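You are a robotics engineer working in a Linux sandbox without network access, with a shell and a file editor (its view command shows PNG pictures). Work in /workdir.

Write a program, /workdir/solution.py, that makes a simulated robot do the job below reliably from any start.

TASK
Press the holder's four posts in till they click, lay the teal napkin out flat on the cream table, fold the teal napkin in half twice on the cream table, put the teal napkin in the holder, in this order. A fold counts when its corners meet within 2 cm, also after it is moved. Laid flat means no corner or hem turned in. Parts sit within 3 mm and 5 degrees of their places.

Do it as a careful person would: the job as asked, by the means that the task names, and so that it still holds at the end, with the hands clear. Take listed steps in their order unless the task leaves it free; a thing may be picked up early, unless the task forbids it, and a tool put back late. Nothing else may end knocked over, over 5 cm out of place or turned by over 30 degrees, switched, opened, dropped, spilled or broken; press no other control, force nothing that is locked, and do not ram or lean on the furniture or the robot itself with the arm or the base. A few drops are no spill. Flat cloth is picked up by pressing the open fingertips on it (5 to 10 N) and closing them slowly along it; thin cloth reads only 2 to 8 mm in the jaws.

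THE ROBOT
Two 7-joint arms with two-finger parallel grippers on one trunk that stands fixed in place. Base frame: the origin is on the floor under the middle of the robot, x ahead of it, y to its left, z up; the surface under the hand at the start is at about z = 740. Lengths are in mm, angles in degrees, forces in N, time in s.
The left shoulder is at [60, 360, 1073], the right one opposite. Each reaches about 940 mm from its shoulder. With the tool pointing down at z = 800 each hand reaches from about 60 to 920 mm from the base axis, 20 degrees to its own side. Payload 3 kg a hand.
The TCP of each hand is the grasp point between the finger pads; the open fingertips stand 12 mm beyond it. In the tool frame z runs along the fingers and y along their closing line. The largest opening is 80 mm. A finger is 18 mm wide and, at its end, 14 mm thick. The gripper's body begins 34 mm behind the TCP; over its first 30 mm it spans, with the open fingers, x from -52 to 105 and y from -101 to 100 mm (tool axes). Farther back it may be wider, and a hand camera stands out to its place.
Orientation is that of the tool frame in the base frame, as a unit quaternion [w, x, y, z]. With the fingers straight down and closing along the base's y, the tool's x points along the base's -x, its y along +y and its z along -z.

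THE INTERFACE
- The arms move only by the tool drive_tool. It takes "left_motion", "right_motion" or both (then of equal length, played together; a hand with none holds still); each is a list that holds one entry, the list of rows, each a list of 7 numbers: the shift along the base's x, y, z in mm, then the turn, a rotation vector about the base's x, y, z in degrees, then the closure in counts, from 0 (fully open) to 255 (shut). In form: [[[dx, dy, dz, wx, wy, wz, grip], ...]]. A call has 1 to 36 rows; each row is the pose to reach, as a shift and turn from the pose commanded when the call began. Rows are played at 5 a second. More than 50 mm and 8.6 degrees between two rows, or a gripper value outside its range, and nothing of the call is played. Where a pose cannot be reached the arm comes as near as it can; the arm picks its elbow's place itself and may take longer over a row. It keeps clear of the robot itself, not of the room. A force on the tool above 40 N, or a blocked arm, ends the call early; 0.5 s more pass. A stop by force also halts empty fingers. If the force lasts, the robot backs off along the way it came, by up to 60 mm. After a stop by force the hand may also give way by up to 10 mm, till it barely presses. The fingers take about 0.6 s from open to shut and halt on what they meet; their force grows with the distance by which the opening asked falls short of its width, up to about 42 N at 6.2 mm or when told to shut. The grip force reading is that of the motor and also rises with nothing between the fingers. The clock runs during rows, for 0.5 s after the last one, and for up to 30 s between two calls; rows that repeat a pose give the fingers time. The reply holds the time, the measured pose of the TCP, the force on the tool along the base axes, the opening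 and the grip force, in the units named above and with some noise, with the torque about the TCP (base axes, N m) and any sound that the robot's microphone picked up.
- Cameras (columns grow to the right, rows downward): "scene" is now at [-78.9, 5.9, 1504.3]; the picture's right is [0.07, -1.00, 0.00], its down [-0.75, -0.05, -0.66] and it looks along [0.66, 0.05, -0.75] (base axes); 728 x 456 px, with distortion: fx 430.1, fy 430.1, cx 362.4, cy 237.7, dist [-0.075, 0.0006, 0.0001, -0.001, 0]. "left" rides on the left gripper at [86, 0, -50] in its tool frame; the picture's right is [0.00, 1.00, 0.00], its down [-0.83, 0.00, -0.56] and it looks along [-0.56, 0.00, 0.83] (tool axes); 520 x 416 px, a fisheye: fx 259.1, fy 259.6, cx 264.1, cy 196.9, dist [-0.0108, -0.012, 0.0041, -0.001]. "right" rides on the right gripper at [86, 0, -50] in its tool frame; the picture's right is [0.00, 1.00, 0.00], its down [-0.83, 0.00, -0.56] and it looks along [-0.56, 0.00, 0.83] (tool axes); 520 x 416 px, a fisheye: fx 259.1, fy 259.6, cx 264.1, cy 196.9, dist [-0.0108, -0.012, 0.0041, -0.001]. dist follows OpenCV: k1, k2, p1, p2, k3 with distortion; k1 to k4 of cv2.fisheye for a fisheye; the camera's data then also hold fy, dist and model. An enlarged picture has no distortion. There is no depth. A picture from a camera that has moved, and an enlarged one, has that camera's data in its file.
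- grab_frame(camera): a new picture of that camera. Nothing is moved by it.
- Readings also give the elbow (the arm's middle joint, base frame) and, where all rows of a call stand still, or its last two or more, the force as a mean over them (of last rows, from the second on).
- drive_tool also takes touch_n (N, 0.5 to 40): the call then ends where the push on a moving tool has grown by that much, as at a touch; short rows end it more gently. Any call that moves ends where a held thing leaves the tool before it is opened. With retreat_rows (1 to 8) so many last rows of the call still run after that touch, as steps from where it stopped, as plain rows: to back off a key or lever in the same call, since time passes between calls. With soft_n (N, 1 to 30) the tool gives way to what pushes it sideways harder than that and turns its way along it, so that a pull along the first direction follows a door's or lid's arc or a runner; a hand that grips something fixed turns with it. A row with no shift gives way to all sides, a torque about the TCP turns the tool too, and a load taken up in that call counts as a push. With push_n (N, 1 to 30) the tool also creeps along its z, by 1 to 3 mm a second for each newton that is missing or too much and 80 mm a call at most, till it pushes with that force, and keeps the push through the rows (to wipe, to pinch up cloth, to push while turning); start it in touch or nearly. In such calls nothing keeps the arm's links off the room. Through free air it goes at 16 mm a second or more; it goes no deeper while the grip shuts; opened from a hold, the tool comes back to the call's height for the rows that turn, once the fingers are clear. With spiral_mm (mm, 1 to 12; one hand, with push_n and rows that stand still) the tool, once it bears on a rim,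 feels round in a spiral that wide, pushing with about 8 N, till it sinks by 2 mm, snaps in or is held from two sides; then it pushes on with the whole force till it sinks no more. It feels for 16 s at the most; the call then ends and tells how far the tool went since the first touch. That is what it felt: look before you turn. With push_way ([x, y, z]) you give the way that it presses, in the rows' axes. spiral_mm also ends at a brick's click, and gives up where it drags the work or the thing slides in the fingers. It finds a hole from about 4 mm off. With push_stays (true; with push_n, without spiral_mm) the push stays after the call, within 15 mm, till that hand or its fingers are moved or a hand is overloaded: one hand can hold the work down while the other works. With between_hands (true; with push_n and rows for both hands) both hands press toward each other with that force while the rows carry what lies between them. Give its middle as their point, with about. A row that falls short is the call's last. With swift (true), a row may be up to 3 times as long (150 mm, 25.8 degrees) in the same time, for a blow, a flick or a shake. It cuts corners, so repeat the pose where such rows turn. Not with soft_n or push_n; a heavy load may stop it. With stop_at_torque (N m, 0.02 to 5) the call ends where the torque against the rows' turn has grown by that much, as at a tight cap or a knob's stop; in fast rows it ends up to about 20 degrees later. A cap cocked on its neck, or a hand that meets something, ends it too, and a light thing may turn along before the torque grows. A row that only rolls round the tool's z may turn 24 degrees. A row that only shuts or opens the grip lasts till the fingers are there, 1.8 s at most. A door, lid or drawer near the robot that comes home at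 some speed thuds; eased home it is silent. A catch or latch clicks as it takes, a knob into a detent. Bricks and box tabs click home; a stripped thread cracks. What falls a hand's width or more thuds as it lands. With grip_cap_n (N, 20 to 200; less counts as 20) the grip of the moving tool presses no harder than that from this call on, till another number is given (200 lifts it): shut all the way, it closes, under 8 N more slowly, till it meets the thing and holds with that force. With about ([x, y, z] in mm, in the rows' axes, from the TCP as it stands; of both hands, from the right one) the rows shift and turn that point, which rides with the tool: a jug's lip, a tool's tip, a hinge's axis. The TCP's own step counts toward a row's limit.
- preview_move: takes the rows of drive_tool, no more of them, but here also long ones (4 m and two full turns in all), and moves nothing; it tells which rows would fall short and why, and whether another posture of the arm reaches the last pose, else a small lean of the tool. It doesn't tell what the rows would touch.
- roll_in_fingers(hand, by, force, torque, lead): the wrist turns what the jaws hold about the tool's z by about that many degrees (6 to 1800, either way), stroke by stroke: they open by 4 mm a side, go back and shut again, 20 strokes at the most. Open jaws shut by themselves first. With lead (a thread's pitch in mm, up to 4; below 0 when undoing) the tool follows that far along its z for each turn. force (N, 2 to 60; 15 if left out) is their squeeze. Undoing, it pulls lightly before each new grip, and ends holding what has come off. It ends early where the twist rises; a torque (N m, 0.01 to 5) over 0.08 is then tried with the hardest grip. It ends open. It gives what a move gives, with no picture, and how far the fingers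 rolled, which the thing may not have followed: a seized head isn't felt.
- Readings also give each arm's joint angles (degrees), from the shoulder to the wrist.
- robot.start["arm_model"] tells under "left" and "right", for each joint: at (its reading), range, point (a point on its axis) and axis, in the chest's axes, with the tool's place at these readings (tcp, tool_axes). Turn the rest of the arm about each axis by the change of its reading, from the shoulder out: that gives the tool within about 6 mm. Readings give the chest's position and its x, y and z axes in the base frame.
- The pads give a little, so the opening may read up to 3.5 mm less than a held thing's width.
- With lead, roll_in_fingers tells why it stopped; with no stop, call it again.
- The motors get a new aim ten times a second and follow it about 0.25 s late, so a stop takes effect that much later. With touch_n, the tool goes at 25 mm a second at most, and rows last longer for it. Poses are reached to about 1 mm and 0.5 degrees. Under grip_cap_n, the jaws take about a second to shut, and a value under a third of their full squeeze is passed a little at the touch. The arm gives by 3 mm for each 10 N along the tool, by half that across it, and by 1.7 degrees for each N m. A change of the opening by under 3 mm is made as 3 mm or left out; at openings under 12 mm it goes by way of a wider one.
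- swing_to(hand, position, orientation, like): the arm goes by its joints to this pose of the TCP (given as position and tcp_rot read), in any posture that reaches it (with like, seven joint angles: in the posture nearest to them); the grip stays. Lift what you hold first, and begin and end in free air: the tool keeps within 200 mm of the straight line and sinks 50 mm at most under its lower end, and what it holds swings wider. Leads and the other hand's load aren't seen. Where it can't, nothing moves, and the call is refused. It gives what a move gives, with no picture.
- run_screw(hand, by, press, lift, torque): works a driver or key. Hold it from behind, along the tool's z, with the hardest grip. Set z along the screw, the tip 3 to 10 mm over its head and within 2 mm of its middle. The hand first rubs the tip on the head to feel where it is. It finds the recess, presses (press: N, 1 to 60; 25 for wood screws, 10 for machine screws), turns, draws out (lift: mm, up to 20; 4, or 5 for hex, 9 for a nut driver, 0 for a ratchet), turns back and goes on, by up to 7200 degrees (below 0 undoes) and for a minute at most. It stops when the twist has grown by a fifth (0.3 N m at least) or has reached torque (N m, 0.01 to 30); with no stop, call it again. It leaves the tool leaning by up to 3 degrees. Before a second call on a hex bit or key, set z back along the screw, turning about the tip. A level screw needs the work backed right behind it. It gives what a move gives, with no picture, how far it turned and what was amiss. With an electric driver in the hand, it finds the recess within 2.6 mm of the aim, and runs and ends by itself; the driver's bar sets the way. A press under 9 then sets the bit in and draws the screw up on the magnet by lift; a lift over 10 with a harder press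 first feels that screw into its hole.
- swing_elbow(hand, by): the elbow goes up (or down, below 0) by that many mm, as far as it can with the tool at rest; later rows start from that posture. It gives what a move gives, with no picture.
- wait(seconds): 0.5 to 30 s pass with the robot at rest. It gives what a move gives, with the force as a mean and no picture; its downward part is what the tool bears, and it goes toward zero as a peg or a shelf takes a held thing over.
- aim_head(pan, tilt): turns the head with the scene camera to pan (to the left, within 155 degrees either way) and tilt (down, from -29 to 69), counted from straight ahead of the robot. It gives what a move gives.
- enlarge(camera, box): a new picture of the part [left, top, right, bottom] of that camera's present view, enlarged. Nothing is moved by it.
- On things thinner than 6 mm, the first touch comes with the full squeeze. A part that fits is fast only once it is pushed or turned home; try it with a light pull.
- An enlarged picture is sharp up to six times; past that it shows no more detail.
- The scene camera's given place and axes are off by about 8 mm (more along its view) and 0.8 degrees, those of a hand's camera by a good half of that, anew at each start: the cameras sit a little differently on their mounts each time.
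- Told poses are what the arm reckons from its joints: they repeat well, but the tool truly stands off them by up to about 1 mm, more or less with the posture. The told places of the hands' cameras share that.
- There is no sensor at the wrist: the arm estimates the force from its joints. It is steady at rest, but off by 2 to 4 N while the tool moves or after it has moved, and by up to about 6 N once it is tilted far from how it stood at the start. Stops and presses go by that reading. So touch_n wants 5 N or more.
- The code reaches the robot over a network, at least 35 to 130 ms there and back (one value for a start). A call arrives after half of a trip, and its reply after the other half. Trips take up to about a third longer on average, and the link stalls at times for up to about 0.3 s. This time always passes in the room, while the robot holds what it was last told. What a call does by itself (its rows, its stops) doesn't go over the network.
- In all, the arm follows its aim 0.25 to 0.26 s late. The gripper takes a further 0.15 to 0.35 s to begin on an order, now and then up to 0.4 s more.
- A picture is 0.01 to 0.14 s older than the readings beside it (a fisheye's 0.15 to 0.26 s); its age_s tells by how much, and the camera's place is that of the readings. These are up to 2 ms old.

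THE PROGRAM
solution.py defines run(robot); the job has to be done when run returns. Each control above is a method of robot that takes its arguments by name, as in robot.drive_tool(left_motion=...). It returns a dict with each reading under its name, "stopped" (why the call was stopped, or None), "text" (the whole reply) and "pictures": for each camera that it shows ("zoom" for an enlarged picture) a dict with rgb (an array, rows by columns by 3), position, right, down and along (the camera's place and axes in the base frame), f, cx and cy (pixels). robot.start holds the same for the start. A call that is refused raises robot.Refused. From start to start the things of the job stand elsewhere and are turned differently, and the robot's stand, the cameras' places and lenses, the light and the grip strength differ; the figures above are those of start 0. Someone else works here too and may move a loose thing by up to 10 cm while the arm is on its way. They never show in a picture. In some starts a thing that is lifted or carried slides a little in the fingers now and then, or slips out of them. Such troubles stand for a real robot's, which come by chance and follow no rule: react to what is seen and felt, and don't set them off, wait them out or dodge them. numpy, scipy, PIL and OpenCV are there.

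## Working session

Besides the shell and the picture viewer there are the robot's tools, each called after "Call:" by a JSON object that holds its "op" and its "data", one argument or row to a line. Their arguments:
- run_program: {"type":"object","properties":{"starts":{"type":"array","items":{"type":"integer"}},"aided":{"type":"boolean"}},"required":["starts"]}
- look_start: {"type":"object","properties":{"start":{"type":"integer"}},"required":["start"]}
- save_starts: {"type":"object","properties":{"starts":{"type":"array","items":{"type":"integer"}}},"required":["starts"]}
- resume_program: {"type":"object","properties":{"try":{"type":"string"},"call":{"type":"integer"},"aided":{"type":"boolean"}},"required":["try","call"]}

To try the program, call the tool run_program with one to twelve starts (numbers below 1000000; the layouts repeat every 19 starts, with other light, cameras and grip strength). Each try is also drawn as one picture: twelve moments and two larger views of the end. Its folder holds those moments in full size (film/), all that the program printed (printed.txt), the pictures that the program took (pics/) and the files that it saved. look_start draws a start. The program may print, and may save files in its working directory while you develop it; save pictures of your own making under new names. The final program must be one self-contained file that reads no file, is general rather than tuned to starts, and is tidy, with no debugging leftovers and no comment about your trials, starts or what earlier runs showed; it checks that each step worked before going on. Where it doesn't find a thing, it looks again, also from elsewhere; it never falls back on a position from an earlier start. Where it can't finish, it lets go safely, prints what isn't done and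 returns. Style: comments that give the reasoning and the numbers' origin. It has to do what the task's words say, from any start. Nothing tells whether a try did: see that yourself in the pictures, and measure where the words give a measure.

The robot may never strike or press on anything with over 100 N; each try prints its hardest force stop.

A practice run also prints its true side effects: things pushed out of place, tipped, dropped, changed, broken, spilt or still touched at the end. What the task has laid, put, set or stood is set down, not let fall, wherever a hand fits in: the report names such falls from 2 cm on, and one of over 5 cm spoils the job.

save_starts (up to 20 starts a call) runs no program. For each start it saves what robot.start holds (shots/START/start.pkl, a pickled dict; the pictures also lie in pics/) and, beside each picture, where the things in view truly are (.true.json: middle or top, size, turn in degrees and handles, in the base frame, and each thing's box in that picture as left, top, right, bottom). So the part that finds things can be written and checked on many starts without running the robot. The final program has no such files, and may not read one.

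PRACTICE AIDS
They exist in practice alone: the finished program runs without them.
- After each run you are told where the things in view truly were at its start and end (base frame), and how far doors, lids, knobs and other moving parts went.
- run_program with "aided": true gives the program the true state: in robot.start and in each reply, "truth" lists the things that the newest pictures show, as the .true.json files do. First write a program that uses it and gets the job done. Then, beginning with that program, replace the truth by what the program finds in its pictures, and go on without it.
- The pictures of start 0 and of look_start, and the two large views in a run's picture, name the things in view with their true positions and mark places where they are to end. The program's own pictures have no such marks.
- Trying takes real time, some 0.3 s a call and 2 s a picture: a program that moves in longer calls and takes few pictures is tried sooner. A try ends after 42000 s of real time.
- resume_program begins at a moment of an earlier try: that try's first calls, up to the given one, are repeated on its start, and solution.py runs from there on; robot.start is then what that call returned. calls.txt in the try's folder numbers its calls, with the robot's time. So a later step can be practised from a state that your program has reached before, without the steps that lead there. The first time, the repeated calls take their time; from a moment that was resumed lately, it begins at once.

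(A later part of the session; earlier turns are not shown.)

```bash
cd /workdir; cat > /tmp/mv.py <<'E'
import sys,pickle,re,glob,numpy as np
sys.path.insert(0,'/workdir/src')
from dev import load_mod
m=load_mod()
rows=[]
for run in sorted(sum((glob.glob(f'/workdir/runs/{g}') for g in sys.argv[1:]),[])):
    try: D=[d for d in pickle.load(open(run+'/seen.pkl','rb')) if d['camera']=='scene']
    except Exception: continue
    i=-1; cur=None
    for l in open(run+'/log.txt'):
        if l.startswith('SEE'):
            i+=1
            if cur and i<len(D) and D[i]['truth']: cur['after']=D[i]['truth']['lies_open']; rows.append(cur)
            cur=None
        elif l.startswith(' move') and i<len(D) and D[i]['truth']:
            pl=[np.array(x,float) for x in re.findall(r'array\(\[ *(-?\d+), +(-?\d+)\]',l)]
            C=np.array(D[i]['truth']['own_corners']); near=[]
            for p in pl:
                d=np.linalg.norm(C[:,:2]-p,axis=1); ks=[k for k in range(4) if d[k]<60]
                near.append(max(ks,key=lambda k:C[k,2]-d[k]/5) if ks else None)
            n=[k for k in near if k is not None]
            kind='single%d'%len(n) if len(pl)==1 else 'none' if not n else 'one' if len(n)==1 or n[0]==n[1] else 'adj' if (n[0]-n[1])%2 else 'diag'
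            cur=dict(run=run.split('/')[-1],i=i,grip=l.split()[1],kind=kind,before=D[i]['truth']['lies_open'],gap=None)
        elif l.startswith('  hang') and cur: cur['gap']=int(l.split()[1])
        elif 'flipped' in l and cur: cur['kind']='flip'
import collections
G=collections.defaultdict(list)
for r in rows: G[('hi' if r['before']>=0.72 else 'lo',r['kind'],r['grip'] if r['before']>=0.72 else '')].append(r)
for k in sorted(G): print(k,len(G[k]),' '.join(f"{int(r['after']*100)}"+(f"/{r['gap']}" if k[0]=='lo' and k[1] in('adj','diag') else '') for r in sorted(G[k],key=lambda r:r['after'])))
E
python3 /tmp/mv.py '093_*'; echo; python3 /tmp/mv.py '055_*' '052_*'; grep -m3 " move" runs/055_start0/log.txt; /tmp/fl.sh runs/055_* | cut -c1-220
```

```text
('hi', 'adj', 'hem') 47 82 82 83 83 84 84 86 86 88 89 89 89 90 90 90 90 91 91 93 93 94 95 95 95 95 95 96 96 96 96 96 96 96 96 96 97 97 97 97 97 97 98 98 98 99 99 99
('hi', 'adj', 'tips') 20 28 79 79 81 81 84 85 85 88 88 92 92 92 92 93 95 95 96 96 97
('hi', 'flip', 'hem') 13 62 64 79 81 83 84 84 85 85 85 87 88 88
('hi', 'one', 'tips') 2 93 96
('lo', 'adj', '') 22 33/233 35/266 39/228 44/245 47/235 47/297 48/274 54/304 54/223 54/308 60/233 73/240 74/210 75/216 77/304 81/246 83/266 84/277 85/273 88/263 93/303 93/294
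('lo', 'diag', '') 12 30/179 32/233 34/221 38/340 43/339 46/341 47/344 51/298 54/318 55/336 57/239 81/298
('lo', 'none', '') 3 34 46 47
('lo', 'one', '') 19 22 26 30 34 35 37 37 39 41 42 43 51 52 55 56 59 60 87 91
('lo', 'single0', '') 6 18 20 32 33 33 37
('lo', 'single1', '') 32 21 26 26 26 27 27 28 28 28 30 31 31 32 32 32 33 33 33 33 34 34 35 37 39 39 39 39 40 42 43 47 50

('hi', 'adj', 'hem') 71 75 79 80 82 85 87 88 89 89 90 91 91 91 92 92 93 93 93 94 94 94 95 95 95 95 95 95 96 96 96 96 96 96 96 96 96 96 96 96 97 97 97 97 97 97 97 97 97 97 97 97 97 97 97 97 98 98 98 98 98 98 98 98 98 98 98 98 98 99 99 99
('hi', 'adj', 'tips') 48 71 72 74 76 77 79 82 83 84 84 85 86 86 86 87 87 88 88 88 89 89 90 90 91 91 91 92 92 92 92 92 93 93 93 93 94 94 94 94 94 95 95 95 95 96 96 97 97
('hi', 'flip', 'hem') 26 67 72 79 80 81 82 83 83 83 83 84 84 84 84 84 84 85 85 85 85 86 86 86 87 87 88
('hi', 'flip', 'tips') 3 75 81 82
('hi', 'one', 'tips') 5 71 77 80 85 86
('lo', 'adj', '') 49 28/277 30/281 32/340 39/267 40/230 47/340 47/256 50/265 51/294 53/307 53/309 54/None 55/192 56/207 60/208 63/185 63/340 66/193 67/245 67/239 68/251 69/214 71/283 72/245 72/246 76/241 78/264 79/248 79/278 79/260 79/185 80/235 80/287 83/244 83/254 85/274 87/269 88/271 88/259 88/199 90/273 91/286 93/296 93/280 94/309 94/282 94/297 96/305 96/282
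('lo', 'diag', '') 15 40/340 42/341 42/205 44/340 46/368 48/305 51/197 51/236 52/305 52/302 53/205 59/306 59/302 92/282 95/301
('lo', 'none', '') 14 31 43 45 47 49 49 50 51 53 55 56 56 57 67
('lo', 'one', '') 30 18 21 27 27 27 30 36 37 39 40 43 43 47 51 53 54 54 55 56 60 60 62 68 71 72 72 73 82 85 86
('lo', 'single0', '') 15 15 17 17 18 26 26 27 28 30 30 32 33 33 35 37
('lo', 'single1', '') 47 13 14 14 15 15 15 15 15 15 16 16 16 16 17 17 17 18 18 19 19 20 22 24 24 26 26 28 28 28 30 30 30 34 34 35 35 36 38 38 38 40 40 40 42 44 51 64
 move tips 1 {'left': array([734, 313]), 'right': array([662, 153])}
 move tips 1 {'left': array([670, 112])}
 move tips 1 {'left': array([611, 149])}
== runs/055_start0
0.2 [tips] BLK sh BLK sh BLK sh BLK sh BLK sh BLK sh BLK sh BLK sh SD 0.21 [tips] 0.26 [tips] 0.35 [tips] 0.67 [hem-] 0.94 [hem] 0.96 s0b:0.96 FLAT fold:0.5 
== runs/055_start1
0.19 [tips] BLK BLK sh BLK sh BLK sh BLK sh SD 0.17 [tips] BLK sh BLK sh BLK sh BLK sh BLK sh BLK sh BLK sh BLK sh SD 0.17 [tips] 0.26 [tips] 0.34 [tips] 0.53 [tips-] 0.68 [tips] BLK sh BLK sh 0.67 [hem-] 0.93 s0b:0.94 F
== runs/055_start10
0.18 [tips] BLK sh BLK sh BLK sh BLK sh SD BLK sh BLK sh BLK sh 0.15 [tips] BLK BLK sh BLK sh BLK sh BLK sh SD 0.19 [tips] 0.4 [tips-] 0.45 [tips] 0.57 [tips-] 0.69 [tips] 0.85 [hem-] 0.96 s0b:0.96 FLAT fold:0.46 
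== runs/055_start11
0.2 [hem] 0.32 [hem-] 0.55 [hem] 0.94 [hem-] 0.96 [hem] 0.97 s0b:0.97 FLAT 
== runs/055_start15
0.23 [tips] 0.22 [tips] BLK sh BLK sh BLK sh 0.42 [tips] BLK sh BLK sh BLK sh BLK sh BLK sh BLK sh SD 0.15 [tips] BLK sh BLK sh BLK sh BLK sh SD BLK sh BLK sh BLK sh 0.16 [tips] BLK sh BLK sh BLK sh BLK sh SD 0.15 [tips]
== runs/055_start2
0.19 [hem] 0.24 [hem] 0.51 [hem] 0.63 [hem-] 0.96 [hem] 0.9 [hem-] 0.93 [hem] 0.91 [hem-] 0.92 s0b:0.93 FLAT fold:0.4 
== runs/055_start4
0.19 [tips] BLK sh BLK sh BLK sh BLK sh SD BLK sh BLK sh BLK sh 0.18 [tips] BLK sh BLK sh 0.19 [tips] 0.3 [tips] sh 0.3 [tips-] 0.51 [tips] 0.78 [hem] 0.92 [tips-] 0.86 s0b:0.87 FLAT BLK sh BLK fold:0.35 
== runs/055_start5
0.18 [hem] 0.26 [hem] 0.44 [hem-] 0.44 [hem] 0.88 [hem-] 0.94 [hem] 0.96 [hem-] 0.95 s0b:0.95 FLAT fold:0.5 fold:0.32 fetched:0.31 
== runs/055_start6
0.18 [tips] 0.3 [tips] sh sh 0.42 [tips-] 0.79 [hem] 0.95 s0b:0.95 FLAT fold:0.47 
== runs/055_start7
0.18 [tips] 0.18 [tips] 0.35 [tips] 0.33 [tips] 0.29 [tips] 0.27 [tips-] 0.27 [tips-] 0.27 [tips-] 0.27 
== runs/055_start8
0.16 [hem] BLK sh BLK sh BLK sh BLK sh SD 0.18 [hem] BLK sh BLK sh 0.29 [hem] 0.39 [hem] BLK sh BLK sh BLK sh BLK sh SD BLK sh BLK sh BLK sh BLK sh BLK 
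== runs/055_start9
0.17 [tips] 0.17 [tips] BLK sh BLK sh BLK sh BLK sh SD 0.17 [tips] 0.29 [tips] BLK BLK sh BLK sh BLK sh BLK sh SD 0.2 [tips] BLK sh BLK sh BLK sh BLK sh SD 0.17 [tips] BLK sh BLK sh BLK sh BLK sh BLK sh SD BLK sh 0.14 [t
```

```bash
cd /workdir; for s in 20 24 30 32 36; do echo "=== $s"; awk '/^FLAT/{p=1} /^ move/{p=0} p' runs/093_start$s/log.txt | grep -E "FLAT|@after|@down|@held|misfit|^SEE|lying|left behind|taut" | cut -c1-210; done | head -150
```

```text
=== 20
FLAT
  @held 256 [1.9, 1.9] [[354, -325, -28], [323, 17, -30], [-5, 8, -26], [-6, -264, -27]]
  taut 256 288 [-1.   3.2] [0.3 0.8]
  lying left (array([-10.5, -11.6]), [(1, 21, 19)])
  lying right (array([-22.9,  -7.6]), [(0, -1, 0)])
  lying left (array([5.5, 1.8]), [(1, 16, 22)])
  lying right (array([-1. ,  1.7]), [(0, 0, 0)])
  @down 264 [1.9, 1.9] [[-8, -318, -8], [15, 23, -14], [-1, 16, -14], [-6, -280, -14]]
  @after 346 [59.2, 58.3] [[-11, -355, -202], [5, 3, -190], [-13, -9, -201], [-5, -360, -201]]
SEE fold_first [644. 103.  30.] 374 176 fill 0.95 cell 0.0 area 63 C 3 | open 0.51 top 760 hems 359 25 351 7 diag 347 363 z [743 755 744 744] t 1376
 misfit 21
SEE s0 [644. 103.  30.] 374 177 fill 0.949 cell 0.0 area 63 C 3 | open 0.51 top 760 hems 359 25 351 7 diag 347 363 z [743 755 744 744] t 1396
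=== 24
FLAT
  @held 259 [2.1, 2.2] [[-4, -262, -28], [-5, 10, -26], [359, 63, -29], [366, -308, -30]]
  taut 259 289 [-3.1  0.8] [-1.5 -0.2]
  lying left (array([-20.3,  13.3]), [(2, -1, 5)])
  lying right (array([-27.1,  12.2]), [(3, 1, 2)])
  lying left (array([-2. ,  1.6]), [(2, -3, 6)])
  lying right (array([-0.6,  0.5]), [(3, 2, 2)])
  @down 266 [2.1, 2.2] [[-2, -281, -13], [-3, 15, -13], [-12, 48, -10], [-5, -317, -3]]
  @after 348 [57.9, 58.1] [[-2, -356, -201], [-3, 16, -201], [-12, 16, -204], [-7, -359, -198]]
SEE fold_first [661. 110.  29.] 370 183 fill 0.938 cell 0.0 area 63 C 4 | open 0.51 top 754 hems 372 10 375 7 diag 372 375 z [744 744 741 747] t 2343
 misfit 8
  @held 142 [3.5, 11.7] [[-1, 14, -7], [323, 28, -27], [322, 37, -30], [-1, 14, -12]]
  left behind left 0.0
  left behind right 0.0
  lying left (array([ 6.8, 21.5]), [(1, 3, 8), (2, 3, -1)])
  lying right (array([-0. , 16.6]), [])
  lying left (array([0.6, 3.2]), [(1, 2, 9), (2, 2, -1)])
  lying right (array([-0., -2.]), [])
  @down 141 [3.5, 11.7] [[-1, 15, -7], [44, 25, -12], [44, 34, -15], [-1, 14, -11]]
  @after 143 [65.5, 65.7] [[-4, 17, -185], [13, 24, -201], [11, 31, -204], [-12, 14, -195]]
SEE fold_second [564.  83.  30.] 186 185 fill 0.916 cell 0.0 area 32 C 4 | open 0.26 top 762 hems 25 8 31 13 diag 28 28 z [760 744 741 750] t 2393
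 misfit 16
SEE fetched [564.  83.  30.] 186 185 fill 0.915 cell 0.0 area 32 C 4 | open 0.26 top 762 hems 25 8 31 13 diag 28 28 z [760 744 741 750] t 2455
  @held 143 [3.9, 4.8] [[-4, 13, 32], [1, 15, 1], [2, 16, -7], [-3, 11, 21]]
  left behind left 0.0
  left behind right 0.0
  @down 143 [3.9, 3.2] [[-4, 14, 32], [1, 15, 1], [1, 17, -7], [-2, 13, 21]]
  @after 144 [80.0, 80.0] [[14, 16, -163], [-1, 21, -180], [14, 20, -181], [6, 17, -168]]
SEE loaded [ 591. -193.   -3.] 185 181 fill 0.93 cell 0.0 area 31 C 4 | open 0.25 top 784 hems 23 15 16 9 diag 18 15 z [782 765 764 777] t 2498
SEE end [ 605. -267.  -85.] 184 183 fill 0.93 cell 0.0 area 31 C 4 | open 0.26 top 784 hems 21 14 18 9 diag 20 14 z [780 764 761 776] t 2521
=== 30
FLAT
  @held 263 [2.4, 1.9] [[-5, -264, -28], [361, -321, -24], [360, 51, -30], [-5, 7, -27]]
  taut 263 288 [-1.8  0.2] [0.5 0.6]
  lying left (array([ 7. , 17.8]), [(2, 0, 5)])
  lying right (array([-20.5,  27.8]), [(1, 0, -4)])
  lying left (array([-0.3, -2.8]), [(2, 1, 7)])
  lying right (array([-0.4,  4. ]), [(1, 1, -3)])
  @down 266 [2.4, 1.9] [[-5, -280, -13], [-7, -320, -13], [-6, 45, -8], [-3, 15, -13]]
  @after 348 [58.0, 57.8] [[-8, -358, -203], [-9, -363, -204], [-4, 14, -204], [-3, 15, -203]]
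SEE fold_first [677.  99.  25.] 384 178 fill 0.935 cell 0.0 area 64 C 4 | open 0.5 top 756 hems 4 377 2 373 diag 373 377 z [742 741 741 742] t 715
 misfit 18
SEE s0 [677.  99.  25.] 384 178 fill 0.935 cell 0.0 area 64 C 4 | open 0.5 top 756 hems 4 377 2 373 diag 373 377 z [742 741 741 742] t 715
FLAT
  @held 266 [1.8, 2.1] [[-4, 7, -28], [-11, -276, -26], [357, -336, -30], [362, 32, -19]]
  taut 266 286 [-1.   0.4] [ 0.3 -0.6]
  lying left (array([-13.6, -30.2]), [(3, 0, 6)])
  lying right (array([  7.3, -23.1]), [(2, -2, 0)])
  lying left (array([ 0.5, -3.3]), [(3, -1, 5)])
  lying right (array([1.5, 3.5]), [(2, -4, -1)])
  @down 263 [1.9, 1.9] [[-2, 15, -14], [-7, -280, -14], [-11, -316, -14], [-10, 49, -14]]
  @after 345 [58.3, 58.3] [[1, 15, -203], [-6, -357, -199], [-9, -360, -204], [-6, 15, -204]]
SEE fold_first [637.  69.  33.] 374 182 fill 0.924 cell 0.0 area 63 C 4 | open 0.49 top 761 hems 373 6 375 7 diag 375 373 z [742 746 741 741] t 1937
 misfit 12
  @held 143 [10.7, 3.3] [[322, 18, -27], [-4, 11, -16], [-29, 13, -28], [325, 22, -28]]
  left behind left 0.05
  left behind right 0.0
  lying left (array([12.1,  4.4]), [(0, 2, 3), (3, 1, 1)])
  lying right (array([-2.8, 23.2]), [])
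  lying left (array([-0.3, -8.5]), [(0, 2, 3), (3, 2, 1)])
  lying right (array([0.7, 8.2]), [])
  @down 142 [10.7, 3.3] [[45, 20, -13], [-7, 11, -14], [-109, -104, -4], [45, 19, -15]]
  @after 143 [66.5, 65.5] [[21, 19, -204], [-44, 10, -199], [-139, -100, -196], [21, 16, -204]]
SEE fold_second [592.  48. -52.] 181 180 fill 0.916 cell 0.0 area 30 C 0 | open 0.26 top 775 hems 66 145 198 4 diag 200 65 z [741 746 749 741] t 1987
 misfit 17
SEE s0 [592.  48. -52.] 181 180 fill 0.918 cell 0.0 area 30 C 0 | open 0.26 top 775 hems 66 145 198 4 diag 200 65 z [741 746 749 741] t 1987
FLAT
  @held 261 [1.5, 1.9] [[-7, -271, -24], [5, 27, -20], [361, 58, -30], [362, -316, -30]]
  taut 261 286 [-2.1 -0.2] [-1.2 -0.5]
  lying left (array([-5.6,  2.3]), [(2, 0, 1)])
  lying right (array([-1.6,  3.5]), [(3, 0, 1)])
  lying left (array([-0.5, -1.5]), [(2, 1, 0)])
  lying right (array([0.1, 1.3]), [(3, 0, 1)])
  @down 263 [1.3, 1.9] [[-4, -279, -13], [26, 26, -12], [-9, 53, -8], [-8, -316, -5]]
  @after 344 [57.6, 57.8] [[-5, -356, -200], [26, -1, -203], [-7, 18, -200], [-11, -358, -200]]
SEE fold_first [661.  87.  30.] 372 182 fill 0.939 cell 0.0 area 64 C 4 | open 0.51 top 756 hems 356 38 376 6 diag 374 359 z [745 742 745 745] t 2326
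 misfit 10
  @held 141 [2.2, 3.1] [[0, 9, 15], [310, -5, -27], [327, 29, -24], [-1, 4, 2]]
  left behind left 0.0
  left behind right 0.0
  lying left (array([9.5, 4.6]), [(1, 16, 34), (2, -1, 0)])
  lying right (array([-0.5,  5. ]), [])
  lying left (array([0. , 0.1]), [(1, 18, 33), (2, -1, 0)])
  lying right (array([0.8, 0.2]), [])
  @down 141 [2.2, 3.1] [[0, 10, 15], [22, -3, -16], [45, 31, -9], [-1, 4, 2]]
  @after 142 [66.0, 66.3] [[8, 24, -200], [-12, -5, -202], [16, 29, -200], [-9, 2, -193]]
SEE fold_second [588.  50.  34.] 186 185 fill 0.913 cell 0.0 area 31 C 4 | open 0.26 top 769 hems 35 44 37 28 diag 10 12 z [745 743 745 752] t 2378
 misfit 17
SEE fetched [588.  50.  34.] 186 185 fill 0.913 cell 0.0 area 31 C 4 | open 0.26 top 769 hems 35 44 37 28 diag 10 12 z [745 743 745 752] t 2426
  @held 142 [3.8, 3.8] [[9, 14, 30], [0, -11, -11], [9, 21, -14], [-3, -8, 18]]
  left behind left 0.0
  left behind right 0.0
  @down 142 [3.8, 3.8] [[7, 15, 29], [0, -12, -11], [2, 20, -17], [-3, -8, 18]]
  @after 142 [80.0, 80.0] [[3, 15, -156], [-21, -10, -180], [-2, 22, -186], [-9, -1, -157]]
SEE loaded [ 583. -218.   -4.] 193 179 fill 0.911 cell 0.0 area 31 C 3 | open 0.24 top 792 hems 42 37 37 20 diag 31 27 z [789 765 759 788] t 2472
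SEE end [ 671. -208.   -8.] 197 179 fill 0.92 cell 0.0 area 32 C 2 | open 0.24 top 790 hems 42 38 36 20 diag 29 27 z [787 765 759 787] t 2498
=== 32
FLAT
  @held 266 [1.6, 2.2] [[-4, 4, -27], [366, 41, -29], [362, -329, -29], [-4, -272, -28]]
  taut 266 290 [-0.5  1.1] [-0.2  0.3]
  lying left (array([-23., -14.]), [(1, -3, 5)])
  lying right (array([-23.9, -21.6]), [(2, 2, 11)])
  lying left (array([1., 4.]), [(1, -4, 6)])
  lying right (array([0.1, 5.4]), [(2, 2, 1)])
  @down 266 [1.6, 2.2] [[-1, 14, -13], [-9, 49, -8], [-5, -318, -9], [-3, -282, -13]]
  @after 347 [58.0, 58.0] [[-4, 8, -202], [-9, 8, -204], [-4, -368, -202], [-2, -365, -202]]
SEE fold_first [628.  90.  32.] 375 180 fill 0.914 cell 0.0 area 62 C 3 | open 0.49 top 764 hems 5 376 4 373 diag 376 372 z [742 741 742 743] t 1542
 misfit 16
  @held 141 [11.0, 10.1] [[330, 4, -28], [331, 7, -29], [-39, 18, -29], [-2, 14, 10]]
  left behind left 0.19
  left behind right 0.0
  lying left (array([-2.3, -9.7]), [(0, 1, 2), (1, -1, 1)])
  lying right (array([-14.4,   8.3]), [])
  lying left (array([ 0.5, -8.5]), [(0, 0, 0), (1, -1, 1)])
  lying right (array([-4.1,  9.1]), [])
  @down 141 [10.8, 10.3] [[47, 25, -10], [49, 18, -9], [-140, -121, 8], [-2, 13, 10]]
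  @after 142 [65.5, 65.7] [[21, 33, -204], [25, 20, -203], [-152, -131, -186], [5, 27, -194]]
SEE fold_second [611.  62. -45.] 184 183 fill 0.904 cell 0.0 area 30 C 0 | open 0.26 top 776 hems 14 232 223 19 diag 238 23 z [741 742 759 751] t 1589
 misfit 20
SEE s0 [611.  62. -45.] 184 183 fill 0.905 cell 0.0 area 31 C 0 | open 0.26 top 776 hems 14 232 223 19 diag 238 23 z [741 742 759 751] t 1589
FLAT
  @held 269 [1.8, 1.6] [[1, -282, -23], [364, -294, -29], [354, 65, -29], [-4, 10, -26]]
  taut 269 290 [-0.6  0.6] [-0.1 -0.8]
  lying left (array([5.2, 8.9]), [(2, 2, 0)])
  lying right (array([-18.4,  23.2]), [(1, 3, 8)])
  lying left (array([ 0.9, -5.3]), [(2, 1, 1)])
  lying right (array([-0.4,  8.3]), [(1, 3, 7)])
  @down 267 [1.8, 1.6] [[1, -282, -13], [-5, -312, -13], [-7, 46, -13], [-3, 16, -12]]
  @after 348 [58.1, 58.1] [[-2, -360, -196], [-9, -362, -204], [-8, 6, -204], [-1, 9, -199]]
SEE fold_first [656. 100.  28.] 362 186 fill 0.937 cell 0.0 area 63 C 2 | open 0.48 top 768 hems 11 369 9 370 diag 367 372 z [749 741 741 746] t 2816
 misfit 7
  @held 143 [2.5, 3.4] [[1, 9, 17], [0, 16, 4], [322, 8, -29], [324, -1, -24]]
  left behind left 0.0
  left behind right 0.0
  lying left (array([ 7.7, 10.5]), [(2, 5, 2), (3, 2, 12)])
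  lying right (array([10.4, 35.1]), [])
```

```bash
cd /workdir; python3 /tmp/seq.py 093_start24,093_start30,093_start32,093_start36 fold_first,fold_second,loaded 6 0.7; cp v/a.png v/a1.png; grep -n -B8 "@held 14[0-9] \[1[01]\|@held 14. \[3.5, 11" runs/093_start{24,30,32}/log.txt | cut -c1-260; awk '/^FLAT/{p=1} /^ move/{p=0} p' runs/093_start32/log.txt | tail -9| cut -c1-200;  awk '/^FLAT/{p=1} /^ move/{p=0} p' runs/093_start36/log.txt | grep -E "FLAT|@after|@down|@held|misfit|^SEE|left behind|taut" | cut -c1-200
```

```text
runs/093_start24/log.txt-422-  @after 348 [57.9, 58.1] [[-2, -356, -201], [-3, 16, -201], [-12, 16, -204], [-7, -359, -198]]
runs/093_start24/log.txt-423-SEE fold_first [661. 110.  29.] 370 183 fill 0.938 cell 0.0 area 63 C 4 | open 0.51 top 754 hems 372 10 375 7 diag 372 375 z [744 744 741 747] t 2343
runs/093_start24/log.txt-424- misfit 8
runs/093_start24/log.txt-425-  shift left [-4.5  1.5] 0.96
runs/093_start24/log.txt-426-  shift right [-3.   1.5] 0.93
runs/093_start24/log.txt-427-  end left [-4.5  1.5] [-7.7 -2. ] [(0, 3, 7), (3, 0, 2)]
runs/093_start24/log.txt-428-  end right [-3.   1.5] [-14.1   3.7] []
runs/093_start24/log.txt-429-  pinch <[474.4  90.3 752. ] yaw -61 lean [ 0. -0.]> <[540.1 -35.6 753.9] yaw 119 lean [-7.2 13.2]> off [1.2 0.2 0.1] [ 1.4 -0.1 -0.2] F [6.  8.5] w [3.5, 11.7] t 2361.7
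runs/093_start24/log.txt:430:  @held 142 [3.5, 11.7] [[-1, 14, -7], [323, 28, -27], [322, 37, -30], [-1, 14, -12]]
--
runs/093_start30/log.txt-337-SEE fold_first [637.  69.  33.] 374 182 fill 0.924 cell 0.0 area 63 C 4 | open 0.49 top 761 hems 373 6 375 7 diag 375 373 z [742 746 741 741] t 1937
runs/093_start30/log.txt-338- misfit 12
runs/093_start30/log.txt-339-      preview left hand would fall short: row 4 (row 4: the arm would meet the other arm; short by 106.0 mm and 0.0 degrees; another posture of the arm reaches the last pose)
runs/093_start30/log.txt-340-  shift left [-3.   1.5] 0.96
runs/093_start30/log.txt-341-  shift right [-9.  10.5] 0.91
runs/093_start30/log.txt-342-  end left [-3.   1.5] [-3.3  0.1] [(1, 3, 2), (2, 1, -1)]
runs/093_start30/log.txt-343-  end right [-9.  10.5] [-10.5  11.9] []
runs/093_start30/log.txt-344-  pinch <[454.5  40.1 752.7] yaw -57 lean [ 2.7 -4.2]> <[531.8 -79.1 753.4] yaw 123 lean [-5.4  8.4]> off [ 1.5  0.3 -0. ] [ 0.9 -0.1 -0.1] F [7.3 7.4] w [10.7, 3.3] t 1957.2
runs/093_start30/log.txt:345:  @held 143 [10.7, 3.3] [[322, 18, -27], [-4, 11, -16], [-29, 13, -28], [325, 22, -28]]
--
runs/093_start32/log.txt-260-SEE fold_first [628.  90.  32.] 375 180 fill 0.914 cell 0.0 area 62 C 3 | open 0.49 top 764 hems 5 376 4 373 diag 376 372 z [742 741 742 743] t 1542
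runs/093_start32/log.txt-261- misfit 16
runs/093_start32/log.txt-262-      preview left hand would fall short: row 4 (row 4: the arm would meet the other arm; short by 75.0 mm and 0.0 degrees; another posture of the arm reaches the last pose)
runs/093_start32/log.txt-263-  shift left [1.5 4.5] 0.96
runs/093_start32/log.txt-264-  shift right [-4.5 12. ] 0.94
runs/093_start32/log.txt-265-  end left [1.5 4.5] [-3.5  1.7] [(2, 5, -2), (3, 8, 0)]
runs/093_start32/log.txt-266-  end right [-4.5 12. ] [-8.  13.3] []
runs/093_start32/log.txt-267-  pinch <[444.2  62.8 752.7] yaw -58 lean [ 2.7 -4.2]> <[522.3 -55.8 753.4] yaw 122 lean [-5.4  8.4]> off [0.8 0.2 0.1] [ 1.1  0.2 -0.1] F [7.4 9.5] w [11.0, 10.1] t 1559.6
runs/093_start32/log.txt:268:  @held 141 [11.0, 10.1] [[330, 4, -28], [331, 7, -29], [-39, 18, -29], [-2, 14, 10]]
  lying right (array([ 1.8, 13. ]), [])
  @down 143 [2.5, 3.4] [[1, 9, 17], [1, 16, 4], [52, 18, -14], [58, 3, -9]]
  @after 143 [65.9, 66.1] [[16, 21, -203], [7, 22, -189], [21, 22, -204], [27, 10, -199]]
SEE fold_second [574.  86.  32.] 196 191 fill 0.848 cell 0.0 area 32 C 2 | open 0.26 top 779 hems 17 21 14 15 diag 5 25 z [742 756 741 746] t 2866
 misfit 43
   holder [ 752.6 -333.4    1.8] 0.75 [55 63  0 65]
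  slide: holder [ 752.6 -333.4    1.8] goal [ 750. -335.    0.] [([752.0, -333.0, 749.0], 0, 1.0)] t 2865.7
lane 71 near 423 between -194 296
SEE s0 [574.  86.  32.] 196 191 fill 0.863 cell 0.0 area 32 C 2 | open 0.26 top 779 hems 17 21 14 15 diag 5 25 z [742 756 741 746] t 2866
FLAT
  @held 263 [2.3, 2.2] [[-5, -261, -30], [355, -311, -30], [362, 62, -30], [-8, 8, -26]]
  taut 263 289 [-1.2  1.5] [-0.3  2.1]
  @down 266 [2.3, 2.3] [[-8, -281, -14], [-5, -322, -14], [-7, 52, -14], [-6, 14, -14]]
  @after 348 [58.4, 58.3] [[-9, -361, -204], [-7, -364, -204], [-7, 12, -204], [-7, 13, -202]]
SEE fold_first [658. 115.  29.] 375 184 fill 0.918 cell 0.0 area 63 C 4 | open 0.51 top 756 hems 3 376 1 374 diag 373 377 z [741 741 741 742] t 926
 misfit 15
  @held 142 [3.8, 2.8] [[-2, 21, -9], [0, 15, -13], [323, 21, -30], [324, 20, -29]]
  left behind left 0.0
  left behind right 0.0
  @down 142 [3.8, 2.9] [[-2, 21, -9], [0, 15, -13], [46, 25, -24], [48, 25, -22]]
  @after 141 [66.2, 65.8] [[16, 18, -186], [-10, 18, -186], [17, 25, -203], [19, 25, -202]]
SEE fold_second [588.  54. -65.] 187 176 fill 0.899 cell 0.0 area 30 C 3 | open 0.25 top 767 hems 26 32 2 17 diag 18 34 z [758 758 741 742] t 971
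 misfit 22
SEE s0 [588.  54. -65.] 187 176 fill 0.897 cell 0.0 area 30 C 3 | open 0.25 top 767 hems 26 32 2 17 diag 18 34 z [758 758 741 742] t 971
FLAT
  @held 251 [2.2, 2.2] [[355, 83, -28], [4, 17, -20], [-3, -253, -30], [367, -287, -24]]
  @after 309 [58.2, 58.1] [[-77, 19, -204], [10, -29, -204], [-11, -303, -204], [-120, -338, -204]]
SEE fold_first [713.  84. -88.] 368 251 fill 0.896 cell 0.0 area 83 C 0 | open 0.61 top 770 hems 99 275 115 360 diag 329 336 z [741 741 741 741] t 2124
 misfit 128
SEE s0 [713.  84. -88.] 368 251 fill 0.896 cell 0.0 area 83 C 0 | open 0.61 top 770 hems 99 275 115 360 diag 329 336 z [741 741 741 741] t 2124
FLAT
  @held 263 [2.2, 2.2] [[-5, 4, -28], [362, 32, -26], [355, -331, -32], [-4, -266, -29]]
  taut 264 290 [-0.1  2.4] [0.6 1.2]
  @down 267 [2.2, 2.2] [[0, 16, -16], [-5, 45, -16], [-6, -319, -17], [-2, -282, -17]]
  @after 348 [58.1, 57.6] [[-6, -14, -203], [-5, 6, -204], [-8, -360, -204], [-6, -360, -202]]
SEE fold_first [635.  95.  31.] 372 173 fill 0.922 cell 0.0 area 60 C 3 | open 0.48 top 768 hems 20 366 3 346 diag 346 366 z [742 741 741 743] t 2398
 misfit 27
SEE s0 [635.  95.  31.] 372 173 fill 0.923 cell 0.0 area 60 C 3 | open 0.48 top 768 hems 20 366 3 346 diag 346 366 z [742 741 741 743] t 2398
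```

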